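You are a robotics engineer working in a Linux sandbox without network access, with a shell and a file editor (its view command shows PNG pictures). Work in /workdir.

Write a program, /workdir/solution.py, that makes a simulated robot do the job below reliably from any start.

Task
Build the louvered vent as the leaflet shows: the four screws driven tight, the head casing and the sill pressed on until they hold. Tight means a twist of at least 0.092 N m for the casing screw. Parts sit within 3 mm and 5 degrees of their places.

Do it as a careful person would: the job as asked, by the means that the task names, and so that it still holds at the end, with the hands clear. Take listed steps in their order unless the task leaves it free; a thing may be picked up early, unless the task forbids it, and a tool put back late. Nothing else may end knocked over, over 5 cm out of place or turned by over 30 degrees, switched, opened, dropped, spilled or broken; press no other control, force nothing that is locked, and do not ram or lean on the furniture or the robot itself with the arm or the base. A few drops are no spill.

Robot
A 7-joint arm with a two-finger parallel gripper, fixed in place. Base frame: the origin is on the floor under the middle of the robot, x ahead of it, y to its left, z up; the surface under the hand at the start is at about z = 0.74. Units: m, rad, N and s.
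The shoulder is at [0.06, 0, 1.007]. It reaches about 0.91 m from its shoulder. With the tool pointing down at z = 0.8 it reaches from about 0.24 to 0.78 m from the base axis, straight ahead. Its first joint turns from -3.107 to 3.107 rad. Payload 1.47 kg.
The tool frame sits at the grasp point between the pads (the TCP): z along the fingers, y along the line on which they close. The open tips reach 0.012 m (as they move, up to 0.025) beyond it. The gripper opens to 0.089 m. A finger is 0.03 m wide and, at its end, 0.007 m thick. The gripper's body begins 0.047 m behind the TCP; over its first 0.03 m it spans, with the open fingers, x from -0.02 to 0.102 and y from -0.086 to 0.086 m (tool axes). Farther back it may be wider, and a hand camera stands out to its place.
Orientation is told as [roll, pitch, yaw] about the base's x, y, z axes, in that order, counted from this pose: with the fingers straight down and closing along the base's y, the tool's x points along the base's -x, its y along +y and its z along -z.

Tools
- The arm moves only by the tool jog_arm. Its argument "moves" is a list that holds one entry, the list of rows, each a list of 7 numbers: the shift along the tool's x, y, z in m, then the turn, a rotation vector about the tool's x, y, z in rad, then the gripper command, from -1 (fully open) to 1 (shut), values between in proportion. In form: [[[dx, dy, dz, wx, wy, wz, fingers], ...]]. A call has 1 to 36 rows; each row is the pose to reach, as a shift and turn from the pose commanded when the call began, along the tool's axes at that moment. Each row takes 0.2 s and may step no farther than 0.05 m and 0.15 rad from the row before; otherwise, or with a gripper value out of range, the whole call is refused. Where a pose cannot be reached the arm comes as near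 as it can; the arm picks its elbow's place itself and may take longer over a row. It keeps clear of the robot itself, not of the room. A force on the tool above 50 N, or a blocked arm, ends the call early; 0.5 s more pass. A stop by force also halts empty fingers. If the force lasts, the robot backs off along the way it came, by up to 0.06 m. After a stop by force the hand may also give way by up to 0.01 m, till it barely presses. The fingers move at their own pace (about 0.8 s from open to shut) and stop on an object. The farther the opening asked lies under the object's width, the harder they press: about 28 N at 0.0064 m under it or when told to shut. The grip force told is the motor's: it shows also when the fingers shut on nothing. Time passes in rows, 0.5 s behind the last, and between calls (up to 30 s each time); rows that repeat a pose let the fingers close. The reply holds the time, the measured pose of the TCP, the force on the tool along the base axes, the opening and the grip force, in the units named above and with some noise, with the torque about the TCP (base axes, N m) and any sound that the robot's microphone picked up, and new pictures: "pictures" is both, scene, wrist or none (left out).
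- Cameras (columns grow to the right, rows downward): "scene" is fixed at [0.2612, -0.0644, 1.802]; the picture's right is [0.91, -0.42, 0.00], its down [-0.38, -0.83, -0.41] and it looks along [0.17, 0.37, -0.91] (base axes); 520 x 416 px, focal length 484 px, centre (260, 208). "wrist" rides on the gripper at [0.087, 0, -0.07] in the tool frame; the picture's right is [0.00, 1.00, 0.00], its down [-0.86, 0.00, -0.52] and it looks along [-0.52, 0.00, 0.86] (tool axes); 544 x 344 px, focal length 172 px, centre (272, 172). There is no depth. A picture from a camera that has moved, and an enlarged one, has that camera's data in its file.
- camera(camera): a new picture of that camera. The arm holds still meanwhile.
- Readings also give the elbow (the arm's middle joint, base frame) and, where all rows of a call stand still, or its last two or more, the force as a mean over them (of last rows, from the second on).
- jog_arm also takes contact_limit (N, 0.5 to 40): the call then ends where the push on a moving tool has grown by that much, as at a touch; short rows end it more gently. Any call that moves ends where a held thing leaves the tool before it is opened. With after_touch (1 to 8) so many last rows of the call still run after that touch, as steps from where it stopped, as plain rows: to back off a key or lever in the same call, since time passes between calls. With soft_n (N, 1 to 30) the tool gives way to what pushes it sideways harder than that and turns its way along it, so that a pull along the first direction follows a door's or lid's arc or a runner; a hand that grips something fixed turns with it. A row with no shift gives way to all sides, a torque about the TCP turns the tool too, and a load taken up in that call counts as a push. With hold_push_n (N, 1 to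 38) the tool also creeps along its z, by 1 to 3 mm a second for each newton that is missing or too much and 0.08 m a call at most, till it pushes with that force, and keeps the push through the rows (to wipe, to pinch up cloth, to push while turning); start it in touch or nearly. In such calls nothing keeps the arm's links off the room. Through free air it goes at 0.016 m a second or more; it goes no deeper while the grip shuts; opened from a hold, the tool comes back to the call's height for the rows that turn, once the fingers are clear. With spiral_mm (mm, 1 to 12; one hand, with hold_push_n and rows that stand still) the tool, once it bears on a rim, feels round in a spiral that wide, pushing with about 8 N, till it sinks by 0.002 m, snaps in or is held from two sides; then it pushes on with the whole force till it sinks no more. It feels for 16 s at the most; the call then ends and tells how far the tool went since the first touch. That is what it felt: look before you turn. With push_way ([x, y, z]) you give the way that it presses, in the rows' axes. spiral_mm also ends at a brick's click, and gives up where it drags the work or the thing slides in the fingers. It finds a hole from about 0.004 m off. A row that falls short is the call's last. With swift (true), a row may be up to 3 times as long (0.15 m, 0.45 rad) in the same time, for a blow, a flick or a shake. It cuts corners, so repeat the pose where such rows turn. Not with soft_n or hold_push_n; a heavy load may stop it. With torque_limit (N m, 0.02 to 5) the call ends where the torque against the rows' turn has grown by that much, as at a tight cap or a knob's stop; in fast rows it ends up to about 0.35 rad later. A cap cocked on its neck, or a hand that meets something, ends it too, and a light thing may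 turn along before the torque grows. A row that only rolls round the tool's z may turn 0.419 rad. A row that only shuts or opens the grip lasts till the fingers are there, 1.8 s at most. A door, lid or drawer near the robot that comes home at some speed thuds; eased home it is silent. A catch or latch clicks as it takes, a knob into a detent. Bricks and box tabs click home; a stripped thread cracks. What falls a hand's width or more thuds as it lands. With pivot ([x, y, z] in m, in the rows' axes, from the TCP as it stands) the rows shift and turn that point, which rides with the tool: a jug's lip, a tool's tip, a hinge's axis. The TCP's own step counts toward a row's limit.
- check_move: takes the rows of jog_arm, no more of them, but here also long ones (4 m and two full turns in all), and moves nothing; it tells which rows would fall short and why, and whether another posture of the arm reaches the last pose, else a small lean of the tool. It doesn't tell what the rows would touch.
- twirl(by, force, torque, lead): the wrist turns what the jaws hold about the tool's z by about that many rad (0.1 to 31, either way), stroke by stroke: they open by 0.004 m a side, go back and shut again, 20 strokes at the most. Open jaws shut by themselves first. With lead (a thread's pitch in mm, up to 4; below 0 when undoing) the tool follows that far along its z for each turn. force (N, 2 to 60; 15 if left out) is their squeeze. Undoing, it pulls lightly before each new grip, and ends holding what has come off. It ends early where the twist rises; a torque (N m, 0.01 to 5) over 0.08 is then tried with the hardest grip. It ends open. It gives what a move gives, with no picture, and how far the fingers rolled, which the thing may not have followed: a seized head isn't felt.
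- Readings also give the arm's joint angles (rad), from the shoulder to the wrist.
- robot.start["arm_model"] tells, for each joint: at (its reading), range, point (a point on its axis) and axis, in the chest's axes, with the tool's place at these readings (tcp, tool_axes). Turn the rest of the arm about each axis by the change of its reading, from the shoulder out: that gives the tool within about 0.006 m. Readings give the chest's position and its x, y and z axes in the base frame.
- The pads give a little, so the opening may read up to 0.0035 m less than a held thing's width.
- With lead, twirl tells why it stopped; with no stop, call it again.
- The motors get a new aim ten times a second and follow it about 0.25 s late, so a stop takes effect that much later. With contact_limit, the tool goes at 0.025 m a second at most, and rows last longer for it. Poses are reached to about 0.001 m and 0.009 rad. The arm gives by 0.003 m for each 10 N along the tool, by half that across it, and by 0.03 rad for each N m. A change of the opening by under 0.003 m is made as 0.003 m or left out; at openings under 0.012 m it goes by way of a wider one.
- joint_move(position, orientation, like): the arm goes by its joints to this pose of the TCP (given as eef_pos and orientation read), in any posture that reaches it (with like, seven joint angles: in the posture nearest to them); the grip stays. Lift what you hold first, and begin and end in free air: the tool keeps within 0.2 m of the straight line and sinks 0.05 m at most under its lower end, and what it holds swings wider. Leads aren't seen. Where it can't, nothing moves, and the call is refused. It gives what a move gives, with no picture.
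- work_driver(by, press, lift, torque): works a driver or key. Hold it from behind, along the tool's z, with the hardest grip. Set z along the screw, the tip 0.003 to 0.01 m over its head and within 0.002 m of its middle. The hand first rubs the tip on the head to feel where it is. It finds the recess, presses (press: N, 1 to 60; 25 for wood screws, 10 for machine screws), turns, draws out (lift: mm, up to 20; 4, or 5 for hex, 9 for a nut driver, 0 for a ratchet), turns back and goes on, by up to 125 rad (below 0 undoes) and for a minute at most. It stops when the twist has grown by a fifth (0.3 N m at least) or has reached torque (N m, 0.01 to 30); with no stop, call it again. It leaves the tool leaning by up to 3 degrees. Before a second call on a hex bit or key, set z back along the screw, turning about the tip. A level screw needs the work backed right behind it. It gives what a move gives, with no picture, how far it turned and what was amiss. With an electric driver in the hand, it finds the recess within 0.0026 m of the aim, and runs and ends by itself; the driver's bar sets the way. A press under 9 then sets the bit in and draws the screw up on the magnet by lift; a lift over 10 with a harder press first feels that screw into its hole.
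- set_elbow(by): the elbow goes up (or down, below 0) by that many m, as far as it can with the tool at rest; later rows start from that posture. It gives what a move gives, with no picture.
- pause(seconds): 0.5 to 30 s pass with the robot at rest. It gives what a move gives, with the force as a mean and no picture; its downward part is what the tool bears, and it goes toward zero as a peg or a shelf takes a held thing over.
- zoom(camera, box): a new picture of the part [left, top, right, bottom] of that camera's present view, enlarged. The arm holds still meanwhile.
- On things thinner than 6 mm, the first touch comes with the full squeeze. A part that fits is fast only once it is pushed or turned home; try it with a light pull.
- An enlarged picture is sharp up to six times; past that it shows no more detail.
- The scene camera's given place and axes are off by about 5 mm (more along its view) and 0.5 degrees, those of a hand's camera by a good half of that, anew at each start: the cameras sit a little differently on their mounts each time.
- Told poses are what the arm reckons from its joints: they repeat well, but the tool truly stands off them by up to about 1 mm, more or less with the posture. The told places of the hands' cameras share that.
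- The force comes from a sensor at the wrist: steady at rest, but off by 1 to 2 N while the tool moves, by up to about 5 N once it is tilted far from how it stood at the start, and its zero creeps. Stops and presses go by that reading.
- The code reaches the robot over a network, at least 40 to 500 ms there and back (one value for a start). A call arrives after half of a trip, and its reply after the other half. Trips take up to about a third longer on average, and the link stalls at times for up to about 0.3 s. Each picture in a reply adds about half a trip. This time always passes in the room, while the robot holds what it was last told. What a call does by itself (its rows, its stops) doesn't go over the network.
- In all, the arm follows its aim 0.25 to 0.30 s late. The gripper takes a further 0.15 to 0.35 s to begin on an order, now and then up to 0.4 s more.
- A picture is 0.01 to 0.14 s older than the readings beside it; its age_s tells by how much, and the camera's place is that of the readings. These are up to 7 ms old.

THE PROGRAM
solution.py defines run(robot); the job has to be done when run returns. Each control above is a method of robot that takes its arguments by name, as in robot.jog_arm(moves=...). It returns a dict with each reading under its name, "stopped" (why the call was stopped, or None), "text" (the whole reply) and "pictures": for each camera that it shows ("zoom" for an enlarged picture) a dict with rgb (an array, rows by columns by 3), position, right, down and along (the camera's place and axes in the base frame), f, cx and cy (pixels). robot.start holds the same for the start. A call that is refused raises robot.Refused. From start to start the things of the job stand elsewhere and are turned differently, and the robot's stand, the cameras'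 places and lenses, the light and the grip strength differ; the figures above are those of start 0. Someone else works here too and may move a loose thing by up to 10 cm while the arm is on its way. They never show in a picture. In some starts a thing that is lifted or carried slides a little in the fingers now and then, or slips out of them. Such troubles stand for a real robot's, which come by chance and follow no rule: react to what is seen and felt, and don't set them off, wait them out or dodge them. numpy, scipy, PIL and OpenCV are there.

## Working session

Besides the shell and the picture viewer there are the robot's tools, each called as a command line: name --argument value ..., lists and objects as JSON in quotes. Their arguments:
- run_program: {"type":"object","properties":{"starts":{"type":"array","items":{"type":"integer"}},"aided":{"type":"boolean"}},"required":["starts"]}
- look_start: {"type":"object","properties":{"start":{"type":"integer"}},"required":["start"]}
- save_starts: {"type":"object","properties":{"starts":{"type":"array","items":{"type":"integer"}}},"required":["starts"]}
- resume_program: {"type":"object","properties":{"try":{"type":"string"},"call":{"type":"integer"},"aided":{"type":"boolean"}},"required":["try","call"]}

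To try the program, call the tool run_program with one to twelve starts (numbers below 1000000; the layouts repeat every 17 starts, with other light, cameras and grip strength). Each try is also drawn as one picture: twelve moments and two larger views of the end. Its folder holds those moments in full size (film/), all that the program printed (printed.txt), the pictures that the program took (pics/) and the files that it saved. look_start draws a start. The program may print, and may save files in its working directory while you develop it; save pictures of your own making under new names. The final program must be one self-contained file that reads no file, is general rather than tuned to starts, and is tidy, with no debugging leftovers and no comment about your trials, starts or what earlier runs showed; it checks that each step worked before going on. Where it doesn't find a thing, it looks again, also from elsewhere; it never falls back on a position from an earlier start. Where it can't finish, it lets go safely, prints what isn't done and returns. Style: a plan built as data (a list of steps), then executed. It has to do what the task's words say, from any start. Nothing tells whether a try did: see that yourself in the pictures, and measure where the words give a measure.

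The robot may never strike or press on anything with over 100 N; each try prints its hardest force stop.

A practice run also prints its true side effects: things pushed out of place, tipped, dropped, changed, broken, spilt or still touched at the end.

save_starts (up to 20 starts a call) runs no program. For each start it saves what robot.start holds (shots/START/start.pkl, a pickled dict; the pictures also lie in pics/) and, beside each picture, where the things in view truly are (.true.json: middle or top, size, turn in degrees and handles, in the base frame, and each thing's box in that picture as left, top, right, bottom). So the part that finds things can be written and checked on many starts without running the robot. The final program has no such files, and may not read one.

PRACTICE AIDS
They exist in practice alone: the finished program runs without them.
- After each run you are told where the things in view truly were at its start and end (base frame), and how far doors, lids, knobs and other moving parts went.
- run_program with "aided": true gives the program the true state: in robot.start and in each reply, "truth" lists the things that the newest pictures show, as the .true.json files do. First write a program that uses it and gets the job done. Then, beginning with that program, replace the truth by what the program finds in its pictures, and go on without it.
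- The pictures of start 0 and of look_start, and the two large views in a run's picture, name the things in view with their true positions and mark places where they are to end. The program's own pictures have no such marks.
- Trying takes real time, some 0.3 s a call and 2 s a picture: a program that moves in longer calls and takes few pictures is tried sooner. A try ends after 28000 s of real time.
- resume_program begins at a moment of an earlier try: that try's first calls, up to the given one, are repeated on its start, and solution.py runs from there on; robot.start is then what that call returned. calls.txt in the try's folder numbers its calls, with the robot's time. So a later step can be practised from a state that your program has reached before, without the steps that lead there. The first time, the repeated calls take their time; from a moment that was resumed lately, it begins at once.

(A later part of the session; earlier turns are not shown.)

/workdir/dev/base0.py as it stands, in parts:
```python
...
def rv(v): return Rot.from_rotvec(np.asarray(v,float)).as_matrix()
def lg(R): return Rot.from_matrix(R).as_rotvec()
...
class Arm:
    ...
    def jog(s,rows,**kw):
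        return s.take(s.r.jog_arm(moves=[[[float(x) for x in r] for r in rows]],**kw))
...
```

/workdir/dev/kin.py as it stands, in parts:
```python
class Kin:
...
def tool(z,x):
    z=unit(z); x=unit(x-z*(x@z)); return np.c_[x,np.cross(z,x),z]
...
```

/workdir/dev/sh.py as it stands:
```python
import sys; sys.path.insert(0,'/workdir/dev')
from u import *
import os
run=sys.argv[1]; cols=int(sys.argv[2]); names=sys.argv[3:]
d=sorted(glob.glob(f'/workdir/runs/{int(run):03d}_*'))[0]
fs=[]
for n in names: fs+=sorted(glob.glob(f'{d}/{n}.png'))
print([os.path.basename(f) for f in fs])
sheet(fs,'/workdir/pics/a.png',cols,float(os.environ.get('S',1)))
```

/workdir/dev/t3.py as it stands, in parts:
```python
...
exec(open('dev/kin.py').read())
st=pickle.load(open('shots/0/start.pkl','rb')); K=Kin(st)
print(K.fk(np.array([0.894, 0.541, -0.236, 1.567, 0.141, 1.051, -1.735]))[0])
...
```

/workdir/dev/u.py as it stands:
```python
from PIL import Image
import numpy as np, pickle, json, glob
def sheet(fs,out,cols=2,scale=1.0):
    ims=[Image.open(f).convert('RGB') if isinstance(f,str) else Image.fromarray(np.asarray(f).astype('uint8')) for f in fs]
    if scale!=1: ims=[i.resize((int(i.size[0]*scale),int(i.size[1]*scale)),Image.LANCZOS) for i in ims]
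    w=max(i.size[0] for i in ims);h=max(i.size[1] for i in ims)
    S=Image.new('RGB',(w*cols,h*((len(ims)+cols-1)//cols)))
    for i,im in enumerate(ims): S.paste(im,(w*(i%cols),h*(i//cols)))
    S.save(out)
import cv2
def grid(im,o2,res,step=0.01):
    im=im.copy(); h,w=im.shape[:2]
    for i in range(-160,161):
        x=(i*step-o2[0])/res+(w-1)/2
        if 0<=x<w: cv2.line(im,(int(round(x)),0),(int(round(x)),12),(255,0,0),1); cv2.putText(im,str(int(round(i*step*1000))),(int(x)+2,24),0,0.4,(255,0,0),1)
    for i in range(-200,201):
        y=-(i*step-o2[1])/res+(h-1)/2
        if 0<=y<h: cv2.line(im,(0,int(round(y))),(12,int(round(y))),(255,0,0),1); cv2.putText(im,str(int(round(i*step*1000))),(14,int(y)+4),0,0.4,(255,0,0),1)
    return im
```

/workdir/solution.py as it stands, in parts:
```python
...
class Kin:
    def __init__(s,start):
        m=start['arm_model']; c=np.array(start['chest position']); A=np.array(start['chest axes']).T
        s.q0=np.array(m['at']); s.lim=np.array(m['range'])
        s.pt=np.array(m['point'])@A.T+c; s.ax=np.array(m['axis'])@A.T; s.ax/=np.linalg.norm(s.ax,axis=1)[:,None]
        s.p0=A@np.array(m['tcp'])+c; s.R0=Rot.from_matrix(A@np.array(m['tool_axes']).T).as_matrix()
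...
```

run_program --starts '[0]' --aided true

```text
start 0: the program ran to its end; ended at 110 s after 97 calls; force stops 0; side effects: none; picture: runs/011_start0/film.png
truly, at the start (base frame, m): louver slat middle [0.126, 0.55, 0.774], turned 45.0 degrees; louver slat middle [0.146, 0.57, 0.774], turned 45.0 degrees; louver slat middle [0.166, 0.59, 0.774], turned 45.0 degrees; louver slat middle [0.185, 0.609, 0.774], turned 45.0 degrees; louver slat middle [0.205, 0.629, 0.774], turned 45.0 degrees; louver slat middle [0.225, 0.649, 0.774], turned 45.0 degrees; louver slat middle [0.245, 0.669, 0.774], turned 45.0 degrees; louver slat middle [0.265, 0.689, 0.774], turned 45.0 degrees; louver slat middle [0.284, 0.708, 0.774], turned 45.0 degrees; side casing middle [0.297, 0.303, 0.746], turned -45.0 degrees; side casing middle [0.331, 0.399, 0.746], turned 135.0 degrees; head casing middle [0.563, 0.205, 0.755], turned -46.0 degrees; dark sill middle [0.608, 0.11, 0.753], turned 138.0 degrees; casing screw middle [0.435, 0.152, 0.743], turned -135.0 degrees; casing screw middle [0.523, 0.233, 0.743], turned 155.0 degrees; casing screw middle [0.654, -0.005, 0.743], turned -93.0 degrees
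truly, at the end (base frame, m): louver slat middle [0.126, 0.55, 0.774], turned 45.0 degrees; louver slat middle [0.146, 0.57, 0.774], turned 45.0 degrees; louver slat middle [0.166, 0.59, 0.774], turned 45.0 degrees; louver slat middle [0.185, 0.609, 0.774], turned 45.0 degrees; louver slat middle [0.205, 0.629, 0.774], turned 45.0 degrees; louver slat middle [0.225, 0.649, 0.774], turned 45.0 degrees; louver slat middle [0.245, 0.669, 0.774], turned 45.0 degrees; louver slat middle [0.265, 0.689, 0.774], turned 45.0 degrees; louver slat middle [0.284, 0.708, 0.774], turned 45.0 degrees; side casing middle [0.297, 0.303, 0.746], turned -45.0 degrees; side casing middle [0.331, 0.399, 0.746], turned 135.0 degrees; head casing middle [0.563, 0.205, 0.755], turned -46.0 degrees; dark sill middle [0.608, 0.11, 0.753], turned 138.0 degrees; casing screw middle [0.435, 0.152, 0.743], turned -135.0 degrees; casing screw middle [0.523, 0.233, 0.743], turned 155.0 degrees; casing screw middle [0.654, -0.005, 0.743], turned -93.0 degrees
 t 2.2 p [0.3573 0.3566 0.8886] o [-0.001, 0.002, -0.787] F [0.0, -0.1, 0.4] M [-0.01, -0.02, -0.01] gap 0.0888 0.1 q [1.07, 0.08, -0.199, 2.185, 0.024, 0.878, -1.497]  
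0.0003 [np.float64(-0.6), np.float64(0.1), np.float64(0.1), np.float64(0.1), np.float64(0.1), np.float64(0.1), np.float64(-0.9), np.float64(-1.0), np.float64(-1.1), np.float64(-1.1), np.float64(-1.1), np.float64(-1.0)]
0.001 [np.float64(1.0), np.float64(2.1), np.float64(3.4), np.float64(4.2), np.float64(2.9), np.float64(1.6), np.float64(0.8), np.float64(-0.2), np.float64(-1.6), np.float64(-1.5), np.float64(-1.5), np.float64(0.1)]
0.0003 [np.float64(-0.0), np.float64(1.0), np.float64(1.3), np.float64(1.3), np.float64(1.3), np.float64(1.3), np.float64(1.3), np.float64(-0.1), np.float64(0.0), np.float64(0.0), np.float64(0.0), np.float64(-0.1)]
0.001 [np.float64(1.4), np.float64(2.5), np.float64(3.4), np.float64(4.5), np.float64(3.5), np.float64(2.3), np.float64(1.4), np.float64(0.5), np.float64(-0.8), np.float64(-1.6), np.float64(-0.6), np.float64(0.8)]
0.0003 [np.float64(0.1), np.float64(1.1), np.float64(0.9), np.float64(1.0), np.float64(1.0), np.float64(1.0), np.float64(1.0), np.float64(-0.3), np.float64(-0.1), np.float64(-0.1), np.float64(-0.1), np.float64(-0.1)]
0.001 [np.float64(1.2), np.float64(2.1), np.float64(3.1), np.float64(4.3), np.float64(3.1), np.float64(2.0), np.float64(0.9), np.float64(0.0), np.float64(-1.0), np.float64(-2.0), np.float64(-0.8), np.float64(-0.1)]
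   settle 0.71 0.0052
   settle 1.4 0.0052
   settle 0.8 0.0072
   settle 0.71 0.005

   settle 1.16 0.0107
   settle 0.4 0.0074
   settle 0.21 0.0052
   settle 1.03 0.0053

   settle 0.5 0.0066
   settle 0.51 0.0062
   settle 0.69 0.0074
   settle 0.99 0.0062

   settle 0.81 0.0072
   settle 0.89 0.0052
   settle 1.07 0.0052
   settle 0.58 0.005
```

```bash
cd /workdir; cat > dev/e6.py <<'E'
C=np.array([0.4635,0.4635,0.0]); U=np.array([1,-1,0])/2**.5; V=np.array([1,1,0])/2**.5
C=C+U*(-0.00012)+V*(-0.0007)+Z*0.7889
W=lambda u,v,z:C+u*U+v*V+z*Z
def run(robot):
    a=Arm(robot); K=Kin(robot.start)
    S={'p':a.p.copy(),'R':a.R.copy()}
    def go(p,R,step=0.045,hold=0,t='',**kw):
        d=S['R'].T@(p-S['p']); w=lg(S['R'].T@R)
        n=max(1,int(np.ceil(max(np.linalg.norm(d)/step,np.linalg.norm(w)/0.14))))
        rows=[[*(d*k/n),*(w*k/n),-1] for k in range(1,n+1)]; rows+=[rows[-1]]*hold
        a.jog(rows,**kw); S['p']=p.copy(); S['R']=R.copy()
        if t: print(t,np.round(np.array([U,V,Z])@(a.p-p)*1000,1),np.round(np.array([U,V,Z])@lg(a.R@R.T)*1000,0),np.round(np.degrees(a.q),1))
    p=W(0,-0.15,0.1); R=tool(-Z,-U)
    go(p,R,t='first')
    for k in range(3): go(p,R,hold=3,t='hold')
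    for k in range(8): go(p+V*0.0003*(k+1),R,t='V.3')
    for k in range(8): go(p-Z*0.001*(k+1),R,t='Z-1')
    for k in range(3):
        go(p+0.03*Z,R); go(p,R,t='fromZ fast')
    for k in range(3):
        go(p+0.01*Z,R); go(p,R,step=0.001,t='fromZ slow')
    for k in range(3):
        go(p+0.03*np.random.randn(3),R@rv(0.2*np.random.randn(3))); go(p+0.01*Z,R,t='  pre'); go(p,R,step=0.002,t='fromZ'); go(p,R,hold=8,t='  hold')
E
cat dev/base0.py dev/kin.py dev/e6.py > solution.py
```

```text
(no output)
```

run_program --starts '[0]' --aided true

```text
start 0: the program ran to its end; ended at 66 s after 44 calls; force stops 0; side effects: none; picture: runs/012_start0/film.png
truly, at the start (base frame, m): louver slat middle [0.126, 0.55, 0.774], turned 45.0 degrees; louver slat middle [0.146, 0.57, 0.774], turned 45.0 degrees; louver slat middle [0.166, 0.59, 0.774], turned 45.0 degrees; louver slat middle [0.185, 0.609, 0.774], turned 45.0 degrees; louver slat middle [0.205, 0.629, 0.774], turned 45.0 degrees; louver slat middle [0.225, 0.649, 0.774], turned 45.0 degrees; louver slat middle [0.245, 0.669, 0.774], turned 45.0 degrees; louver slat middle [0.265, 0.689, 0.774], turned 45.0 degrees; louver slat middle [0.284, 0.708, 0.774], turned 45.0 degrees; side casing middle [0.297, 0.303, 0.746], turned -45.0 degrees; side casing middle [0.331, 0.399, 0.746], turned 135.0 degrees; head casing middle [0.563, 0.205, 0.755], turned -46.0 degrees; dark sill middle [0.608, 0.11, 0.753], turned 138.0 degrees; casing screw middle [0.435, 0.152, 0.743], turned -135.0 degrees; casing screw middle [0.523, 0.233, 0.743], turned 155.0 degrees; casing screw middle [0.654, -0.005, 0.743], turned -93.0 degrees
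truly, at the end (base frame, m): louver slat middle [0.126, 0.55, 0.774], turned 45.0 degrees; louver slat middle [0.146, 0.57, 0.774], turned 45.0 degrees; louver slat middle [0.166, 0.59, 0.774], turned 45.0 degrees; louver slat middle [0.185, 0.609, 0.774], turned 45.0 degrees; louver slat middle [0.205, 0.629, 0.774], turned 45.0 degrees; louver slat middle [0.225, 0.649, 0.774], turned 45.0 degrees; louver slat middle [0.245, 0.669, 0.774], turned 45.0 degrees; louver slat middle [0.265, 0.689, 0.774], turned 45.0 degrees; louver slat middle [0.284, 0.708, 0.774], turned 45.0 degrees; side casing middle [0.297, 0.303, 0.746], turned -45.0 degrees; side casing middle [0.331, 0.399, 0.746], turned 135.0 degrees; head casing middle [0.563, 0.205, 0.755], turned -46.0 degrees; dark sill middle [0.608, 0.11, 0.753], turned 138.0 degrees; casing screw middle [0.435, 0.152, 0.743], turned -135.0 degrees; casing screw middle [0.523, 0.233, 0.743], turned 155.0 degrees; casing screw middle [0.654, -0.005, 0.743], turned -93.0 degrees
0. 0. 1.] [ 61.5   4.6 -11.3 125.3   1.1  50.2 -85.6]
V.3 [-0.  -0.5 -0.5] [0. 0. 1.] [ 61.5   4.6 -11.3 125.3   1.1  50.2 -85.6]
V.3 [-0.7  0.3 -0.3] [0. 0. 1.] [ 61.5   4.8 -11.3 125.1   1.1  50.2 -85.6]
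V.3 [-0.7 -0.  -0.3] [0. 0. 1.] [ 61.5   4.7 -11.3 125.1   1.1  50.2 -85.6]
V.3 [-0.7 -0.3 -0.3] [0. 0. 1.] [ 61.5   4.7 -11.3 125.1   1.1  50.2 -85.6]
V.3 [ 0.3  0.7 -0.4] [0. 0. 1.] [ 61.4   5.  -11.3 124.8   1.2  50.3 -85.7]
V.3 [ 0.1  0.3 -0.3] [0. 0. 1.] [ 61.4   5.  -11.3 124.8   1.2  50.3 -85.7]
V.3 [ 0.1 -0.  -0.3] [0. 0. 1.] [ 61.4   5.  -11.3 124.8   1.2  50.3 -85.7]
V.3 [ 0.1 -0.3 -0.3] [0. 0. 1.] [ 61.4   5.  -11.3 124.8   1.2  50.3 -85.7]
Z-1 [-0.5 -0.3 -0.4] [0. 0. 1.] [ 61.4   4.6 -11.2 125.4   1.1  50.  -85.6]
Z-1 [-0.2 -0.3 -0.5] [ 0. -1.  1.] [ 61.4   4.8 -11.2 125.5   1.1  49.9 -85.6]
Z-1 [-0.3 -0.3 -0.6] [0. 0. 1.] [ 61.4   4.9 -11.2 125.5   1.2  49.7 -85.7]
Z-1 [-0.5 -0.3 -0.6] [ 0. -1.  1.] [ 61.4   5.  -11.2 125.6   1.2  49.5 -85.7]
Z-1 [-0.5  0.   0.1] [2. 0. 1.] [ 61.4   5.  -11.2 125.6   1.2  49.4 -85.7]
Z-1 [-0.4 -0.3  0.6] [0. 0. 1.] [ 61.4   5.  -11.2 125.7   1.2  49.4 -85.7]
Z-1 [-0.3 -0.3  0.4] [0. 0. 1.] [ 61.3   5.1 -11.2 125.8   1.2  49.2 -85.7]
Z-1 [-0.5 -0.1 -0.5] [0. 0. 1.] [ 61.3   5.3 -11.1 125.9   1.3  48.9 -85.7]
fromZ fast [-0.   0.4  0.1] [ 0.  0. -1.] [ 60.5   4.6 -10.4 125.1   1.   50.3 -85.6]
fromZ fast [-0.4  0.4 -0.1] [0. 0. 1.] [ 59.9   4.7  -9.7 125.1   1.   50.3 -85.5]
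fromZ fast [-0.4  0.3 -0.4] [0. 0. 1.] [ 59.3   4.7  -9.1 125.1   0.9  50.3 -85.4]
fromZ slow [-0.4  0.3 -0.9] [0. 0. 1.] [ 59.1   4.7  -8.9 125.2   0.9  50.2 -85.4]
fromZ slow [-0.4  0.3 -0.4] [0. 0. 1.] [ 58.8   4.7  -8.7 125.2   0.9  50.2 -85.4]
fromZ slow [-0.3  0.2  0. ] [0. 0. 1.] [ 58.6   4.6  -8.5 125.2   0.8  50.3 -85.4]
  pre [-0.4  0.5  0.1] [ 2. -0. -2.] [ 57.3   3.7  -7.1 124.4   0.6  51.8 -85. ]
fromZ [-0.   0.2 -0.1] [ 0.  0. -2.] [ 57.1   4.6  -7.  125.2   0.8  50.2 -85.3]
  hold [-0.1  0.3  0.1] [ 0.  0. -2.] [ 57.2   4.6  -7.  125.2   0.8  50.3 -85.3]
  pre [ 0.1  0.4 -0.8] [-2. -1.  1.] [ 55.7   3.8  -5.5 124.4   0.4  51.9 -85.1]
fromZ [-0.5  0.  -1. ] [ 0. -2.  3.] [ 55.6   4.6  -5.3 125.3   0.4  50.2 -85.2]
  hold [-0.5  0.2 -0.7] [ 0. -2.  3.] [ 55.6   4.6  -5.3 125.3   0.4  50.2 -85.2]
  pre [-0.2  0.2  0. ] [3. 0. 0.] [ 54.7   3.6  -4.5 124.5   0.4  51.7 -85. ]
fromZ [-0.2  0.3 -0.1] [2. 0. 0.] [ 54.6   4.6  -4.4 125.2   0.5  50.2 -85. ]
  hold [-0.2  0.3  0.2] [2. 0. 0.] [ 54.6   4.5  -4.4 125.2   0.5  50.2 -85. ]
```

```bash
cd /workdir; cat > dev/p1_core.py <<'E'
import cv2
import numpy as np
from scipy import ndimage
from scipy.optimize import least_squares
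from scipy.spatial.transform import Rotation

X, Y, Z = np.eye(3)
MM = 0.001
DEG = np.pi / 180
TOOL_DOWN = np.diag([-1.0, 1.0, -1.0])


class Trouble(Exception):
    """A step could not be done."""


# ---------------------------------------------------------------- geometry

def unit(v):
    v = np.asarray(v, float)
    return v / np.linalg.norm(v)


def turn(vector):
    return cv2.Rodrigues(np.asarray(vector, float))[0]


def turn_of(R):
    return Rotation.from_matrix(R).as_rotvec()


def heading(yaw):
    return np.array([np.cos(yaw), np.sin(yaw), 0.0])


def axes_from(z, x):
    """Axes whose z is given and whose x lies as near to x as it can."""
    z = unit(z)
    x = unit(x - z * (x @ z))
    return np.column_stack([x, np.cross(z, x), z])


class Pose:
    """A place and three axes (the columns of R)."""

    def __init__(self, p=(0, 0, 0), R=np.eye(3)):
        self.p, self.R = np.array(p, float), np.array(R, float)

    @staticmethod
    def flat(x, y, z, yaw):
        return Pose((x, y, z), turn(Z * yaw))

    def __matmul__(self, other):
        if isinstance(other, Pose):
            return Pose(self.p + self.R @ other.p, self.R @ other.R)
        return self.p + np.asarray(other, float) @ self.R.T

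    def __add__(self, shift):
        return Pose(self.p + shift, self.R)

    def __sub__(self, shift):
        return Pose(self.p - shift, self.R)

    def inv(self):
        return Pose(-self.R.T @ self.p, self.R.T)

    def local(self, points):
        return (np.asarray(points, float) - self.p) @ self.R

    def toward(self, other, share):
        spin = turn_of(self.R.T @ other.R)
        return Pose(self.p + share * (other.p - self.p), self.R @ turn(share * spin))

    def gap_to(self, other):
        """The distance and the angle between two poses."""
        return np.linalg.norm(other.p - self.p), np.linalg.norm(turn_of(self.R.T @ other.R))

    x = property(lambda self: self.R[:, 0])
    y = property(lambda self: self.R[:, 1])
    z = property(lambda self: self.R[:, 2])
    yaw = property(lambda self: np.arctan2(self.R[1, 0], self.R[0, 0]))


# ---------------------------------------------------------------- the arm

class Kinematics:
    """The arm's joints, as robot.start tells them."""

    def __init__(self, start):
        model = start["arm_model"]
        chest = Pose(start["chest position"], np.array(start["chest axes"]).T)
        self.at = np.array(model["at"])
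        self.low, self.high = np.array(model["range"]).T
        self.points = chest @ np.array(model["point"])
        self.axes = np.array([chest.R @ unit(a) for a in model["axis"]])
        tool_axes = Rotation.from_matrix(np.array(model["tool_axes"]).T).as_matrix()
        self.tool = chest @ Pose(model["tcp"], tool_axes)
        self.shoulder = self.points[1]

    def forward(self, q):
        """The tool's pose, and a point and the axis of each joint."""
        R, t = np.eye(3), np.zeros(3)
        points, axes = np.empty((7, 3)), np.empty((7, 3))
        for i in range(7):
            points[i], axes[i] = R @ self.points[i] + t, R @ self.axes[i]
            step = turn(self.axes[i] * (q[i] - self.at[i]))
            t = t + R @ (self.points[i] - step @ self.points[i])
            R = R @ step
        return Pose(t, R) @ self.tool, points, axes

    def solve(self, pose, q, rounds=40):
        """Joint angles near q for a pose, the elbow up; None if there are none."""
        q = np.array(q, float)
        free = [0, 1, 3, 4, 5, 6]
        q[2] = 0.0
        for _ in range(rounds):
            tool, points, axes = self.forward(q)
            miss = np.r_[pose.p - tool.p, 0.3 * cv2.Rodrigues(pose.R @ tool.R.T)[0].ravel()]
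            if np.linalg.norm(miss) < 1e-4:
                q[6] = (q[6] + np.pi) % (2 * np.pi) - np.pi
                return q
            J = np.r_[np.cross(axes, tool.p - points).T, 0.3 * axes.T][:, free]
            step = np.linalg.solve(J.T @ J + 2e-5 * np.eye(6), J.T @ miss)
            q[free] += step * min(1.0, 0.5 / np.abs(step).max())
            q[3] = max(q[3], 0.42)
        return None

    def posture(self, pose):
        """The joint angles of the arm's usual posture at a pose, or None."""
        out = pose.p - 0.25 * pose.z - self.shoulder
        if np.linalg.norm(out) > 0.73:
            return None
        q = np.array([np.arctan2(out[1], out[0]), 0.5, 0.0, 1.5, 0.0, 1.1, 0.0])
        tool = self.forward(q)[0]
        q[6] = np.arctan2(pose.x @ tool.y, pose.x @ tool.x)
        return self.solve(pose, q)

    def ease(self, pose):
        """How far a pose is from the arm's limits, in rad; below 0 it is out of reach."""
        q = self.posture(pose)
        if q is None:
            return -1.0
        return min((q - self.low).min(), (self.high - q).min(), q[3] - 0.55, 2.75 - q[3],
                   q[5] - 0.15, 1.9 - abs(q[4]))


class Arm:
    """Moves the tool by poses in the base frame."""

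    OPEN = 0.089

    def __init__(self, robot):
        self.robot = robot
        self.model = Kinematics(robot.start)
        self.fingers = -1.0
        self._read(robot.start)
        self.aim, self.readings = self.tool, 1

    def _read(self, reply):
        self.reply = reply
        R = Rotation.from_euler("xyz", reply["orientation"]).as_matrix() @ TOOL_DOWN
        self.tool = Pose(reply["eef_pos"], R)
        self.q = np.array(reply["joint angles"])
        self.force = np.array(reply["force"])
        self.gap = reply["finger_gap"]

    def _jog(self, poses, **options):
        """One call. Rows count from the commanded pose, which is tracked in self.aim."""
        rows = []
        for pose in poses:
            step = self.aim.inv() @ pose
            rows.append([*map(float, step.p), *map(float, turn_of(step.R)), self.fingers])
        before = self.aim
        self._read(self.robot.jog_arm(moves=[rows], **options))
        distance, angle = self.tool.gap_to(poses[-1])
        yielding = "hold_push_n" in options or "soft_n" in options
        if self.reply["stopped"] and not yielding and "contact_limit" in options:
            way = poses[-1].p - before.p
            share = (self.tool.p - before.p) @ way / max(way @ way, 1e-12)
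            self.aim = before.toward(poses[-1], np.clip(share, 0, 1))
            self.readings = min(self.readings, 4)
        elif self.reply["stopped"] or yielding or distance > 0.008 or angle > 0.06:
            self.aim, self.readings = self.tool, 1
        else:
            self.aim = poses[-1]
        return self.reply["stopped"]

    def follow(self, poses, step=0.045, spin=0.14, hold=0, **options):
        """Go through the poses on straight lines. Tells why the arm was stopped, or None."""
        rows, last = [], self.aim
        for pose in poses:
            distance, angle = last.gap_to(pose)
            count = max(1, int(np.ceil(max(distance / step, angle / spin) - 1e-6)))
            rows += [last.toward(pose, (k + 1) / count) for k in range(count)]
            last = pose
        rows += [last] * hold
        while rows:
            count, spun = 1, 0.0
            while count < min(36, len(rows)) and spun < 2.5:
                spun += rows[count - 1].gap_to(rows[count])[1]
                count += 1
            stopped = self._jog(rows[:count], **options)
            if stopped or self.aim.gap_to(rows[count - 1])[0] > 1e-4:
                return stopped or "fell short"
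            rows = rows[count:]
        return None

    def move(self, pose, **options):
        return self.follow([pose], **options)

    def glide(self, poses, **options):
        """A move through free air, whose end also refines the tracked command."""
        stopped = self.follow(poses, **options)
        if stopped:
            raise Trouble(f"the arm was stopped on its way: {stopped}")
        self.readings = min(self.readings + 1, 8)
        self.aim = self.aim.toward(self.tool, 1 / self.readings)

    def set_gap(self, gap):
        self.fingers = float(np.clip(1 - 2 * gap / self.OPEN, -1, 1))
        self._jog([self.aim])
        return self.gap

    def rest(self, seconds=0.5):
        self._read(self.robot.pause(seconds=seconds))
        return self.force

    def route(self, goal, height):
        """Poses up to a height, round the shoulder and down to the goal, the wrist within its range."""
        start, hub = self.aim, self.model.shoulder
        q0, q1 = self.q.copy(), self.model.posture(goal)
        if q1 is None:
            raise Trouble("a pose is out of reach")
        count = max(2, int(np.abs(q1 - q0).max() / 0.1), int(start.gap_to(goal)[0] / 0.04))
        a, b = start.p - hub, goal.p - hub
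        angles = np.arctan2(a[1], a[0]), np.arctan2(b[1], b[0])
        radii = np.hypot(*a[:2]), np.hypot(*b[:2])
        heights = max(height, start.p[2]), max(height, goal.p[2])
        first = self.model.forward(q0)[0].R.T @ start.R
        poses = []
        for share in np.linspace(0, 1, count + 1):
            mix = np.array([1 - share, share])
            R = self.model.forward(q0 + share * (q1 - q0))[0].R @ turn((1 - share) * turn_of(first))
            p = hub + (mix @ radii) * heading(mix @ angles)
            poses.append(Pose((p[0], p[1], mix @ heights), R))
        return poses + [goal]
E
cat > dev/dbg.py <<'E'
import pickle, time
from PIL import Image
def say(a,t=''):
    r=a.reply; print(t,'t',r.get('t'),'p',np.round(a.tool.p*1000,1),'err',np.round((a.tool.p-a.aim.p)*1000,1),'F',r.get('force'),'M',r.get('moment'),'gap',r.get('finger_gap'),r.get('finger_force'),'q',np.round(a.q,2),r['stopped'] or '',[l for l in r['text'].split('\n') if 'sound' in l or 'hear' in l or 'microph' in l] or '')
def proj(P,X):
    d=np.asarray(X,float)-P['position']
    z=d@P['along']
    return np.stack([P['cx']+P['f']*(d@P['right'])/z,P['cy']+P['f']*(d@P['down'])/z],-1)
def snap(a,cam,name,X=None,zoom=1):
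    r=a.robot.camera(camera=cam); P=r['pictures'][cam]
    if X is not None:
        u,v=proj(P,np.asarray(X,float)); h,w=P['rgb'].shape[:2]
        x,y=w/2/zoom,h/2/zoom
        u=np.clip(u,x,w-x); v=np.clip(v,y,h-y)
        r=a.robot.zoom(camera=cam,box=[float(b) for b in (u-x,v-y,u+x,v+y)]); P=r['pictures']['zoom']
    P=dict(P); P['p']=a.tool.p; P['R']=a.tool.R; P['truth']=r.get('truth')
    pickle.dump(P,open(name+'.pkl','wb')); Image.fromarray(P['rgb']).save(name+'.png'); return P
def truth(P,name): return [(t['centre'],t['yaw'],t['tilt']) for t in P['truth'] or [] if name in t['name']]
def fix_start(robot):
    if 'arm_model' not in robot.start:
        s=pickle.loads(START0)
        r=robot.pause(seconds=0.5)
        for k in ('arm_model',): r[k]=s[k]
        robot.start=r
E
python3 - <<'E'
import pickle
s=pickle.load(open('shots/0/start.pkl','rb'))
open('dev/dbg.py','a').write('START0='+repr(pickle.dumps({'arm_model':s['arm_model']}))+'\n')
E
cat > dev/e7.py <<'E'
U=np.array([1,-1,0])/2**.5; V=np.array([1,1,0])/2**.5
F=Pose(np.array([0.4635,0.4635,0.7889])+U*(-0.00012)+V*(-0.0007),np.c_[U,V,Z]); ZT=0.7388
def run(robot):
    fix_start(robot); a=Arm(robot)
    def trav(g,h=0.9): a.glide(a.route(g,h))
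    # casing
    c=Pose.flat(0.33084,0.39921,ZT,-44.818*DEG)
    G=Pose((0,0,0.025+0.001),axes_from(-Z,-X))
    trav(c@G+0.05*Z); a.set_gap(0.05); a.move(c@G); say(a,'at casing'); a.set_gap(0); say(a,'shut')
    g=c.inv()@a.tool; print(g.p)
    a.glide([a.aim+0.08*Z]); snap(a,'wrist','c0')
    T=F@Pose((0,-0.074,0))@Pose((g.p[0],0,g.p[2]),G.R)
    trav(T+0.012*Z,0.85); say(a,'over'); snap(a,'wrist','c1')
    a.move(T-0.002*Z,step=0.002,contact_limit=4); say(a,'down'); print('left',(a.tool.p-T.p)*1000)
    a.set_gap(0.045); a.glide([a.aim+0.06*Z]); P=snap(a,'wrist','c2'); print(truth(P,'side'))
    # screw
    head=np.array([0.44544,0.14716,ZT]); tip=np.array([0.42219,0.15828,ZT]); d=unit(tip-head)
    al=55*DEG; R=axes_from(np.sin(al)*d-np.cos(al)*Z,Z)
    low=np.array([-0.013,0,0.022])  # centre of the corner's rounding
    g=Pose(head+Z*(0.003+0.0005)-R@low,R); print('ease',a.model.ease(g))
    a.set_gap(0.02); trav(g+0.03*Z,0.92); say(a); snap(a,'wrist','s0',head,3)
    a.move(g-0.003*Z,step=0.002,contact_limit=2); say(a,'touch'); print((a.tool.p-g.p)*1000)
    a.move(a.aim+0.001*Z); say(a); snap(a,'wrist','s1',head,4); a.set_gap(0); say(a,'shut'); snap(a,'wrist','s2',head,4)
    hd=a.tool.local(head+0.0045*Z); tp=a.tool.local(tip+0.0021*Z); hd[1]=tp[1]=0; print(hd,tp)
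    a.glide([a.aim+0.08*Z]); snap(a,'wrist','s3',a.tool@hd,4); say(a)
    s=unit(tp-hd); Rl=axes_from(s,X)
    H=F@np.array([0.105,-0.074,0.013])
    R=axes_from(-Z,U)@Rl.T
    T=Pose(H-R@tp,R); print('ease',a.model.ease(T),T.z)
    trav(T+0.003*Z,0.9); say(a,'over hole'); snap(a,'wrist','s4',H,4); snap(a,'scene','s5',H,6)
    a.move(T-0.007*Z,step=0.001,contact_limit=2); say(a,'in'); print((a.tool.p-T.p)*1000); snap(a,'wrist','s6',H,4)
    a.set_gap(0.02); say(a); a.glide([a.aim-0.04*a.aim.z]); P=snap(a,'wrist','s7',H,4); print(truth(P,'screw'))
    a.glide([a.aim+0.1*Z])
E
cat dev/p1_core.py dev/dbg.py dev/e7.py > solution.py
```

```text
(no output)
```

run_program --starts '[0]' --aided true

```text
start 0: the program ran to its end; ended at 57 s after 40 calls; force stops 0; side effects: none; picture: runs/013_start0/film.png
truly, at the start (base frame, m): louver slat middle [0.126, 0.55, 0.774], turned 45.0 degrees; louver slat middle [0.146, 0.57, 0.774], turned 45.0 degrees; louver slat middle [0.166, 0.59, 0.774], turned 45.0 degrees; louver slat middle [0.185, 0.609, 0.774], turned 45.0 degrees; louver slat middle [0.205, 0.629, 0.774], turned 45.0 degrees; louver slat middle [0.225, 0.649, 0.774], turned 45.0 degrees; louver slat middle [0.245, 0.669, 0.774], turned 45.0 degrees; louver slat middle [0.265, 0.689, 0.774], turned 45.0 degrees; louver slat middle [0.284, 0.708, 0.774], turned 45.0 degrees; side casing middle [0.297, 0.303, 0.746], turned -45.0 degrees; side casing middle [0.331, 0.399, 0.746], turned 135.0 degrees; head casing middle [0.563, 0.205, 0.755], turned -46.0 degrees; dark sill middle [0.608, 0.11, 0.753], turned 138.0 degrees; casing screw middle [0.435, 0.152, 0.743], turned -135.0 degrees; casing screw middle [0.523, 0.233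, 0.743], turned 155.0 degrees; casing screw middle [0.654, -0.005, 0.743], turned -93.0 degrees
truly, at the end (base frame, m): louver slat middle [0.126, 0.55, 0.774], turned 45.0 degrees; louver slat middle [0.146, 0.57, 0.774], turned 45.0 degrees; louver slat middle [0.166, 0.59, 0.774], turned 45.0 degrees; louver slat middle [0.185, 0.609, 0.774], turned 45.0 degrees; louver slat middle [0.205, 0.629, 0.774], turned 45.0 degrees; louver slat middle [0.225, 0.649, 0.774], turned 45.0 degrees; louver slat middle [0.245, 0.669, 0.774], turned 45.0 degrees; louver slat middle [0.265, 0.689, 0.774], turned 45.0 degrees; louver slat middle [0.284, 0.708, 0.774], turned 45.0 degrees; side casing middle [0.297, 0.303, 0.746], turned -45.0 degrees; side casing middle [0.411, 0.411, 0.796], turned 135.0 degrees; head casing middle [0.563, 0.205, 0.755], turned -46.0 degrees; dark sill middle [0.608, 0.11, 0.753], turned 138.0 degrees; casing screw middle [0.477, 0.345, 0.806], turned 20.0 degrees; casing screw middle [0.523, 0.233, 0.743], turned 155.0 degrees; casing screw middle [0.654, -0.005, 0.743], turned -93.0 degrees
037555 -0.0002463   0.026     ]
over t 11.3 p [410.2 410.7 826.1] err [-0.1 -0.2 -0.6] F [-0.3, -0.2, -0.3] M [0.03, -0.05, 0.01] gap 0.032 28.4 q [ 1.06  0.41 -0.21  1.93  0.11  0.81 -1.57]  
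down t 14.7 p [409.9 411.5 814.8] err [-0.4  0.5  0. ] F [0.5, -0.9, 2.2] M [-0.3, -0.18, -0.11] gap 0.032 28.0 q [ 1.05  0.44 -0.2   1.94  0.12  0.78 -1.58] stopped in row 7: the force on the tool changed by as much as was asked; the commanded pose now lies on the row's line, as far along as the tool got 
left [-0.42871608  0.47046919 -0.1       ]
[([0.297, 0.303, 0.746], -45.0, 0), ([0.411, 0.411, 0.796], 135.0, 0)]
ease 0.25854953162057415
 t 23.9 p [455.3 143.3 795.8] err [0.3 0.6 0.2] F [1.4, 1.1, -0.2] M [-0.07, 0.14, 0.2] gap 0.02 0.1 q [ 0.27  0.76 -0.23  1.61  0.55  1.71 -2.86]  
touch t 29.2 p [455.3 142.2 766.7] err [ 0.3 -0.4  0. ] F [0.6, 0.8, 0.5] M [-0.03, 0.12, 0.15] gap 0.02 0.0 q [ 0.28  0.82 -0.24  1.6   0.56  1.67 -2.89] stopped in row 17: the force on the tool changed by as much as was asked; the commanded pose now lies on the row's line, as far along as the tool got 
[ 0.32915547 -0.40159178  1.13234182]
 t 30.3 p [455.3 142.2 767.7] err [ 0.3 -0.4  0. ] F [0.8, 0.7, -0.6] M [0.0, 0.14, 0.12] gap 0.02 0.1 q [ 0.28  0.82 -0.24  1.61  0.56  1.67 -2.89]  
shut t 33.0 p [455.3 142.2 767.6] err [ 0.3 -0.4 -0.1] F [0.9, 0.8, -0.5] M [-0.02, 0.13, 0.14] gap 0.0088 27.6 q [ 0.28  0.82 -0.24  1.61  0.56  1.67 -2.89]  
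[-0.01357708  0.          0.02297611] [-0.00076226  0.          0.04546515]
 t 35.3 p [454.8 142.6 847.5] err [-0.1 -0.  -0.2] F [0.7, 0.5, -0.5] M [0.0, 0.12, 0.1] gap 0.0088 28.1 q [ 0.27  0.66 -0.23  1.62  0.53  1.79 -2.82]  
ease 0.9848083394395873 [-0.35008023  0.35008023 -0.86884271]
over hole t 46.5 p [501.3 320.3 843.8] err [ 0.1  0.1 -0.2] F [0.4, 0.7, 0.1] M [-0.08, 0.05, 0.05] gap 0.0088 28.0 q [ 1.01  0.64 -0.71  1.7   0.9   1.34  0.74]  
in t 50.2 p [501.3 320.3 842. ] err [ 0.1  0.1 -0. ] F [0.5, 0.5, 0.5] M [-0.06, 0.05, 0.05] gap 0.0088 28.2 q [ 1.01  0.64 -0.71  1.7   0.9   1.34  0.74] stopped in row 4: the force on the tool changed by as much as was asked; the commanded pose now lies on the row's line, as far along as the tool got 
[0.07475837 0.16699474 0.97531996]
 t 52.7 p [501.3 320.3 842. ] err [ 0.1  0.1 -0. ] F [0.4, 0.5, 0.2] M [-0.06, 0.04, 0.04] gap 0.02 0.0 q [ 1.01  0.64 -0.71  1.7   0.9   1.34  0.74]  
[([0.477, 0.345, 0.806], 20.0, 82), ([0.523, 0.233, 0.743], 155.0, 84), ([0.654, -0.005, 0.743], -93.0, 84)]
```

```bash
cd /workdir; head -3 runs/013_start0/printed.txt; python3 dev/sh.py 13 3 'c?' 's?'
```

```text
at casing t 5.8 p [330.6 399.5 763.9] err [-0.2  0.3 -0.9] F [0.1, -0.5, 0.3] M [0.07, 0.01, 0.0] gap 0.05 0.2 q [ 1.13  0.39 -0.15  2.2   0.11  0.56 -1.47]  
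shut t 7.5 p [330.4 399.3 764.8] err [-0.4  0.1  0. ] F [-0.2, -0.7, 2.0] M [0.04, 0.02, 0.04] gap 0.032 27.9 q [ 1.13  0.39 -0.15  2.2   0.11  0.56 -1.47]  
[-0.00037555 -0.0002463   0.026     ]
['c0.png', 'c1.png', 'c2.png', 's0.png', 's1.png', 's2.png', 's3.png', 's4.png', 's5.png', 's6.png', 's7.png']
```

View /workdir/pics/a.png

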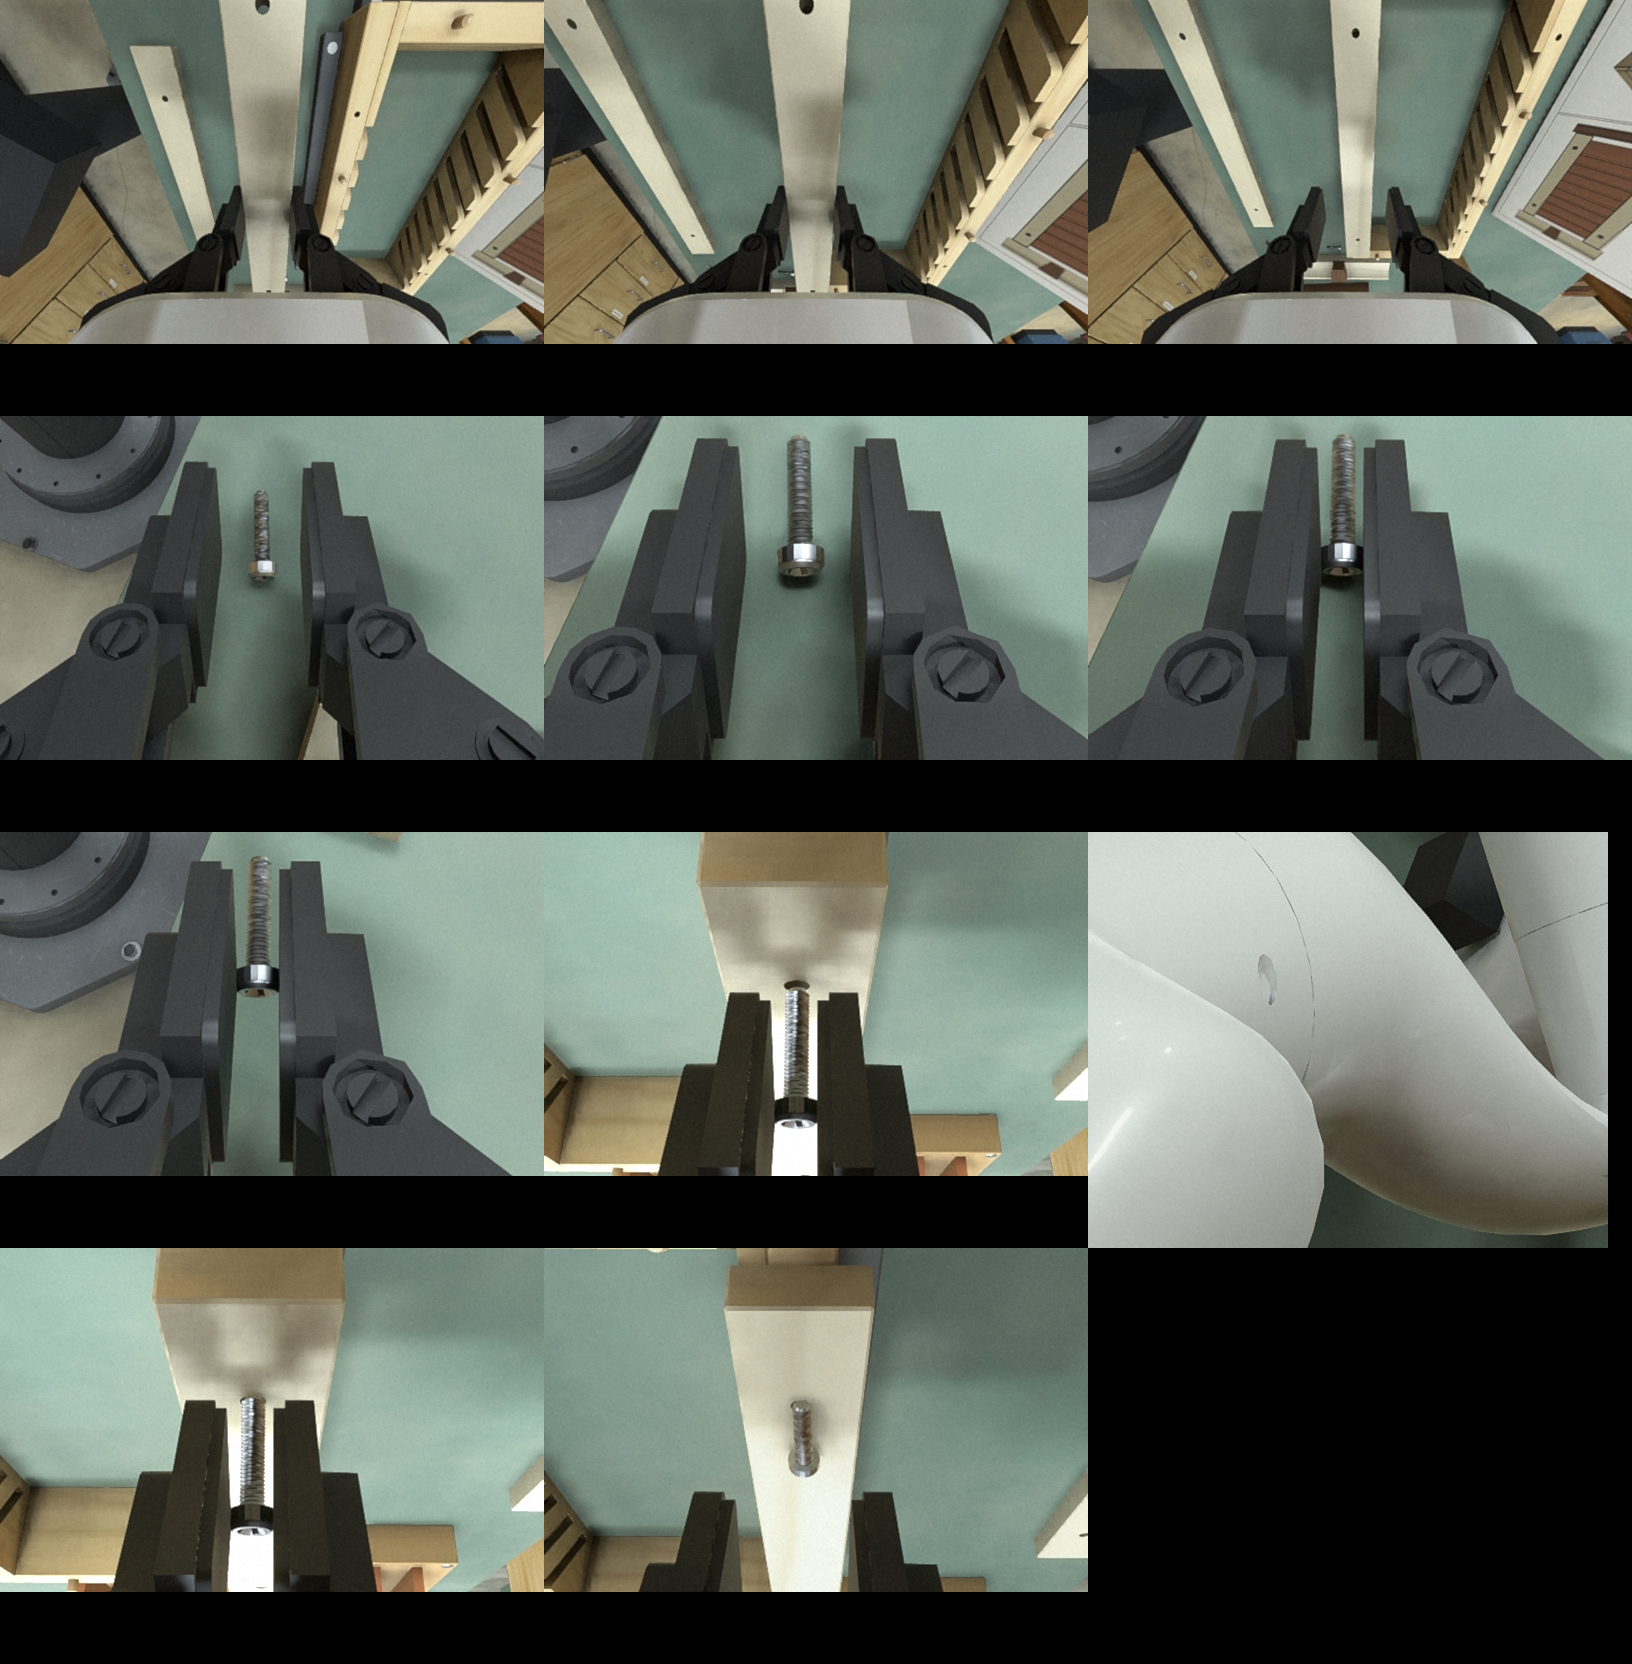

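```bash
cd /workdir; cut -c1-90 runs/013_start0/calls.txt | sed -n 24,36p; cat > dev/e8.py <<'E'
U=np.array([1,-1,0])/2**.5; V=np.array([1,1,0])/2**.5
F=Pose(np.array([0.4635,0.4635,0.7889])+U*(-0.00012)+V*(-0.0007),np.c_[U,V,Z]); ZT=0.7388
def run(robot):
    fix_start(robot); a=Arm(robot); a.fingers=1.0
    T=a.tool-0.003*Z; H=F@np.array([0.105,-0.074,0.013])
    for du,dv in [(0,0),(1,0),(2,0),(3,0),(-1,0),(-2,0),(1,-1),(1,1),(0,-1),(0,1)]:
        g=T+(du*U+dv*V)*MM
        a.glide([g+0.004*Z])
        a.move(g-0.006*Z,step=0.001,contact_limit=2.5); print(du,dv,np.round(F.R.T@(a.tool.p-T.p)*1000,1),a.force)
        a.glide([a.aim+0.0*Z+Z*(T.p[2]+0.004-a.aim.p[2])])
    snap(a,'wrist','s6',H,6)
E
cat dev/p1_core.py dev/dbg.py dev/e8.py > solution.py
```

```text
24 35.3 s jog_arm
25 35.6 s camera
26 36.1 s zoom
27 43.0 s jog_arm
28 46.5 s jog_arm
29 46.8 s camera
30 47.2 s zoom
31 47.8 s camera
32 48.3 s zoom
33 50.2 s jog_arm
34 50.5 s camera
35 51.0 s zoom
36 52.7 s jog_arm
```

resume_program --try "runs/013_start0" --call 28 --aided true

```text
start 0: the program ran to its end; ended at 91 s after 32 calls; force stops 0; side effects: vent screw0 is still touched; picture: runs/014_start0/film.png
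truly, at the start (base frame, m): louver slat middle [0.126, 0.55, 0.774], turned 45.0 degrees; louver slat middle [0.146, 0.57, 0.774], turned 45.0 degrees; louver slat middle [0.166, 0.59, 0.774], turned 45.0 degrees; louver slat middle [0.185, 0.609, 0.774], turned 45.0 degrees; louver slat middle [0.205, 0.629, 0.774], turned 45.0 degrees; louver slat middle [0.225, 0.649, 0.774], turned 45.0 degrees; louver slat middle [0.245, 0.669, 0.774], turned 45.0 degrees; louver slat middle [0.265, 0.689, 0.774], turned 45.0 degrees; louver slat middle [0.284, 0.708, 0.774], turned 45.0 degrees; side casing middle [0.297, 0.303, 0.746], turned -45.0 degrees; side casing middle [0.331, 0.399, 0.746], turned 135.0 degrees; head casing middle [0.563, 0.205, 0.755], turned -46.0 degrees; dark sill middle [0.608, 0.11, 0.753], turned 138.0 degrees; casing screw middle [0.435, 0.152, 0.743], turned -135.0 degrees; casing screw middle [0.523, 0.233, 0.743], turned 155.0 degrees; casing screw middle [0.654, -0.005, 0.743], turned -93.0 degrees
truly, at the end (base frame, m): louver slat middle [0.126, 0.55, 0.774], turned 45.0 degrees; louver slat middle [0.146, 0.57, 0.774], turned 45.0 degrees; louver slat middle [0.166, 0.59, 0.774], turned 45.0 degrees; louver slat middle [0.185, 0.609, 0.774], turned 45.0 degrees; louver slat middle [0.205, 0.629, 0.774], turned 45.0 degrees; louver slat middle [0.225, 0.649, 0.774], turned 45.0 degrees; louver slat middle [0.245, 0.669, 0.774], turned 45.0 degrees; louver slat middle [0.265, 0.689, 0.774], turned 45.0 degrees; louver slat middle [0.284, 0.708, 0.774], turned 45.0 degrees; side casing middle [0.297, 0.303, 0.746], turned -45.0 degrees; side casing middle [0.411, 0.411, 0.796], turned 135.0 degrees; head casing middle [0.563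, 0.205, 0.755], turned -46.0 degrees; dark sill middle [0.608, 0.11, 0.753], turned 138.0 degrees; casing screw middle [0.487, 0.337, 0.819], turned -29.0 degrees; casing screw middle [0.523, 0.233, 0.743], turned 155.0 degrees; casing screw middle [0.654, -0.005, 0.743], turned -93.0 degrees
0 0 [-0.1  0.2  1.4] [1.3 0.6 0.4]
1 0 [1.3 0.  1.2] [0.7 0.4 0.8]
2 0 [ 2.3 -0.4  1.1] [0.5 0.4 0.4]
3 0 [ 3.1 -0.1  1.3] [1.  0.3 0.5]
-1 0 [-1.1  0.  -5.9] [0.6 0.5 0. ]
-2 0 [-1.4 -0.1 -5.5] [0.7 0.1 0. ]
1 -1 [ 0.7 -0.6  1.2] [0.9 0.6 0. ]
1 1 [1.5 0.8 1.3] [1.1 0.3 0. ]
0 -1 [-0.1 -0.8  1.3] [0.9 0.1 0.3]
0 1 [-0.1  1.5  1.3] [0.6 0.6 0.5]
```

```bash
cd /workdir; cat > dev/e9.py <<'E'
U=np.array([1,-1,0])/2**.5; V=np.array([1,1,0])/2**.5
F=Pose(np.array([0.4635,0.4635,0.7889])+U*(-0.00012)+V*(-0.0007),np.c_[U,V,Z]); ZT=0.7388
def run(robot):
    fix_start(robot); a=Arm(robot); a.fingers=1.0
    def trav(g,h=0.9): a.glide(a.route(g,h))
    T=a.tool-0.003*Z; H=F@np.array([0.105,-0.074,0.013])
    g=T-1.3*U*MM
    a.glide([g+0.004*Z])
    a.move(g-0.007*Z,step=0.001,contact_limit=2.5); print(np.round(F.R.T@(a.tool.p-T.p)*1000,1),a.force)
    a.set_gap(0.02); say(a); a.glide([a.aim-0.04*a.aim.z]); P=snap(a,'wrist','s7',H,4); print(truth(P,'screw'))
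    a.glide([a.aim+0.1*Z])
    trav(Pose(H+0.07*Z+0.087*U,axes_from(-Z,-U)),0.93); P=snap(a,'wrist','s8',H+0.015*Z,6)
    D=Pose.flat(0.7495,0.3375,0.965,64*DEG); be=40*DEG
    G=Pose((0,0,-0.025),axes_from(np.sin(be)*X-np.cos(be)*Z,-X))
    g=D@G; print('ease',a.model.ease(g))
    a.set_gap(0.07); trav(g-0.08*g.z,1.05); P=snap(a,'wrist','d0',D.p-0.1*Z,1.5); snap(a,'scene','d1',D.p-0.08*Z,4)
    a.glide([g],step=0.02); say(a); a.set_gap(0); say(a,'shut'); snap(a,'wrist','d2',D.p-0.15*Z,2.5)
    hold=a.tool.inv()@D
    a.move(a.aim+0.09*Z,step=0.01); say(a,'lifted'); P=snap(a,'wrist','d3',(a.tool@hold).p-0.17*Z,2.5); print(truth(P,'driver'))
    snap(a,'scene','d4',(a.tool@hold).p-0.12*Z,4)
    Dn=Pose.flat(*(H-0.025*U+Z*0.26),70*DEG); g=Dn@hold.inv(); print('ease',a.model.ease(g))
    trav(g,1.05); say(a); P=snap(a,'wrist','d5',H,2.5); print(truth(P,'driver'))
    a.move(g-0.08*Z,step=0.004,contact_limit=2); say(a,'touch'); print('top above casing',(a.tool@hold).p-H,hold.p,hold.R)
    P=snap(a,'wrist','d6',H-0.02*U,5);  snap(a,'scene','d7',H,5)
    a.glide([a.aim+0.03*Z])
E
cat dev/p1_core.py dev/dbg.py dev/e9.py > solution.py
```

```text
(no output)
```

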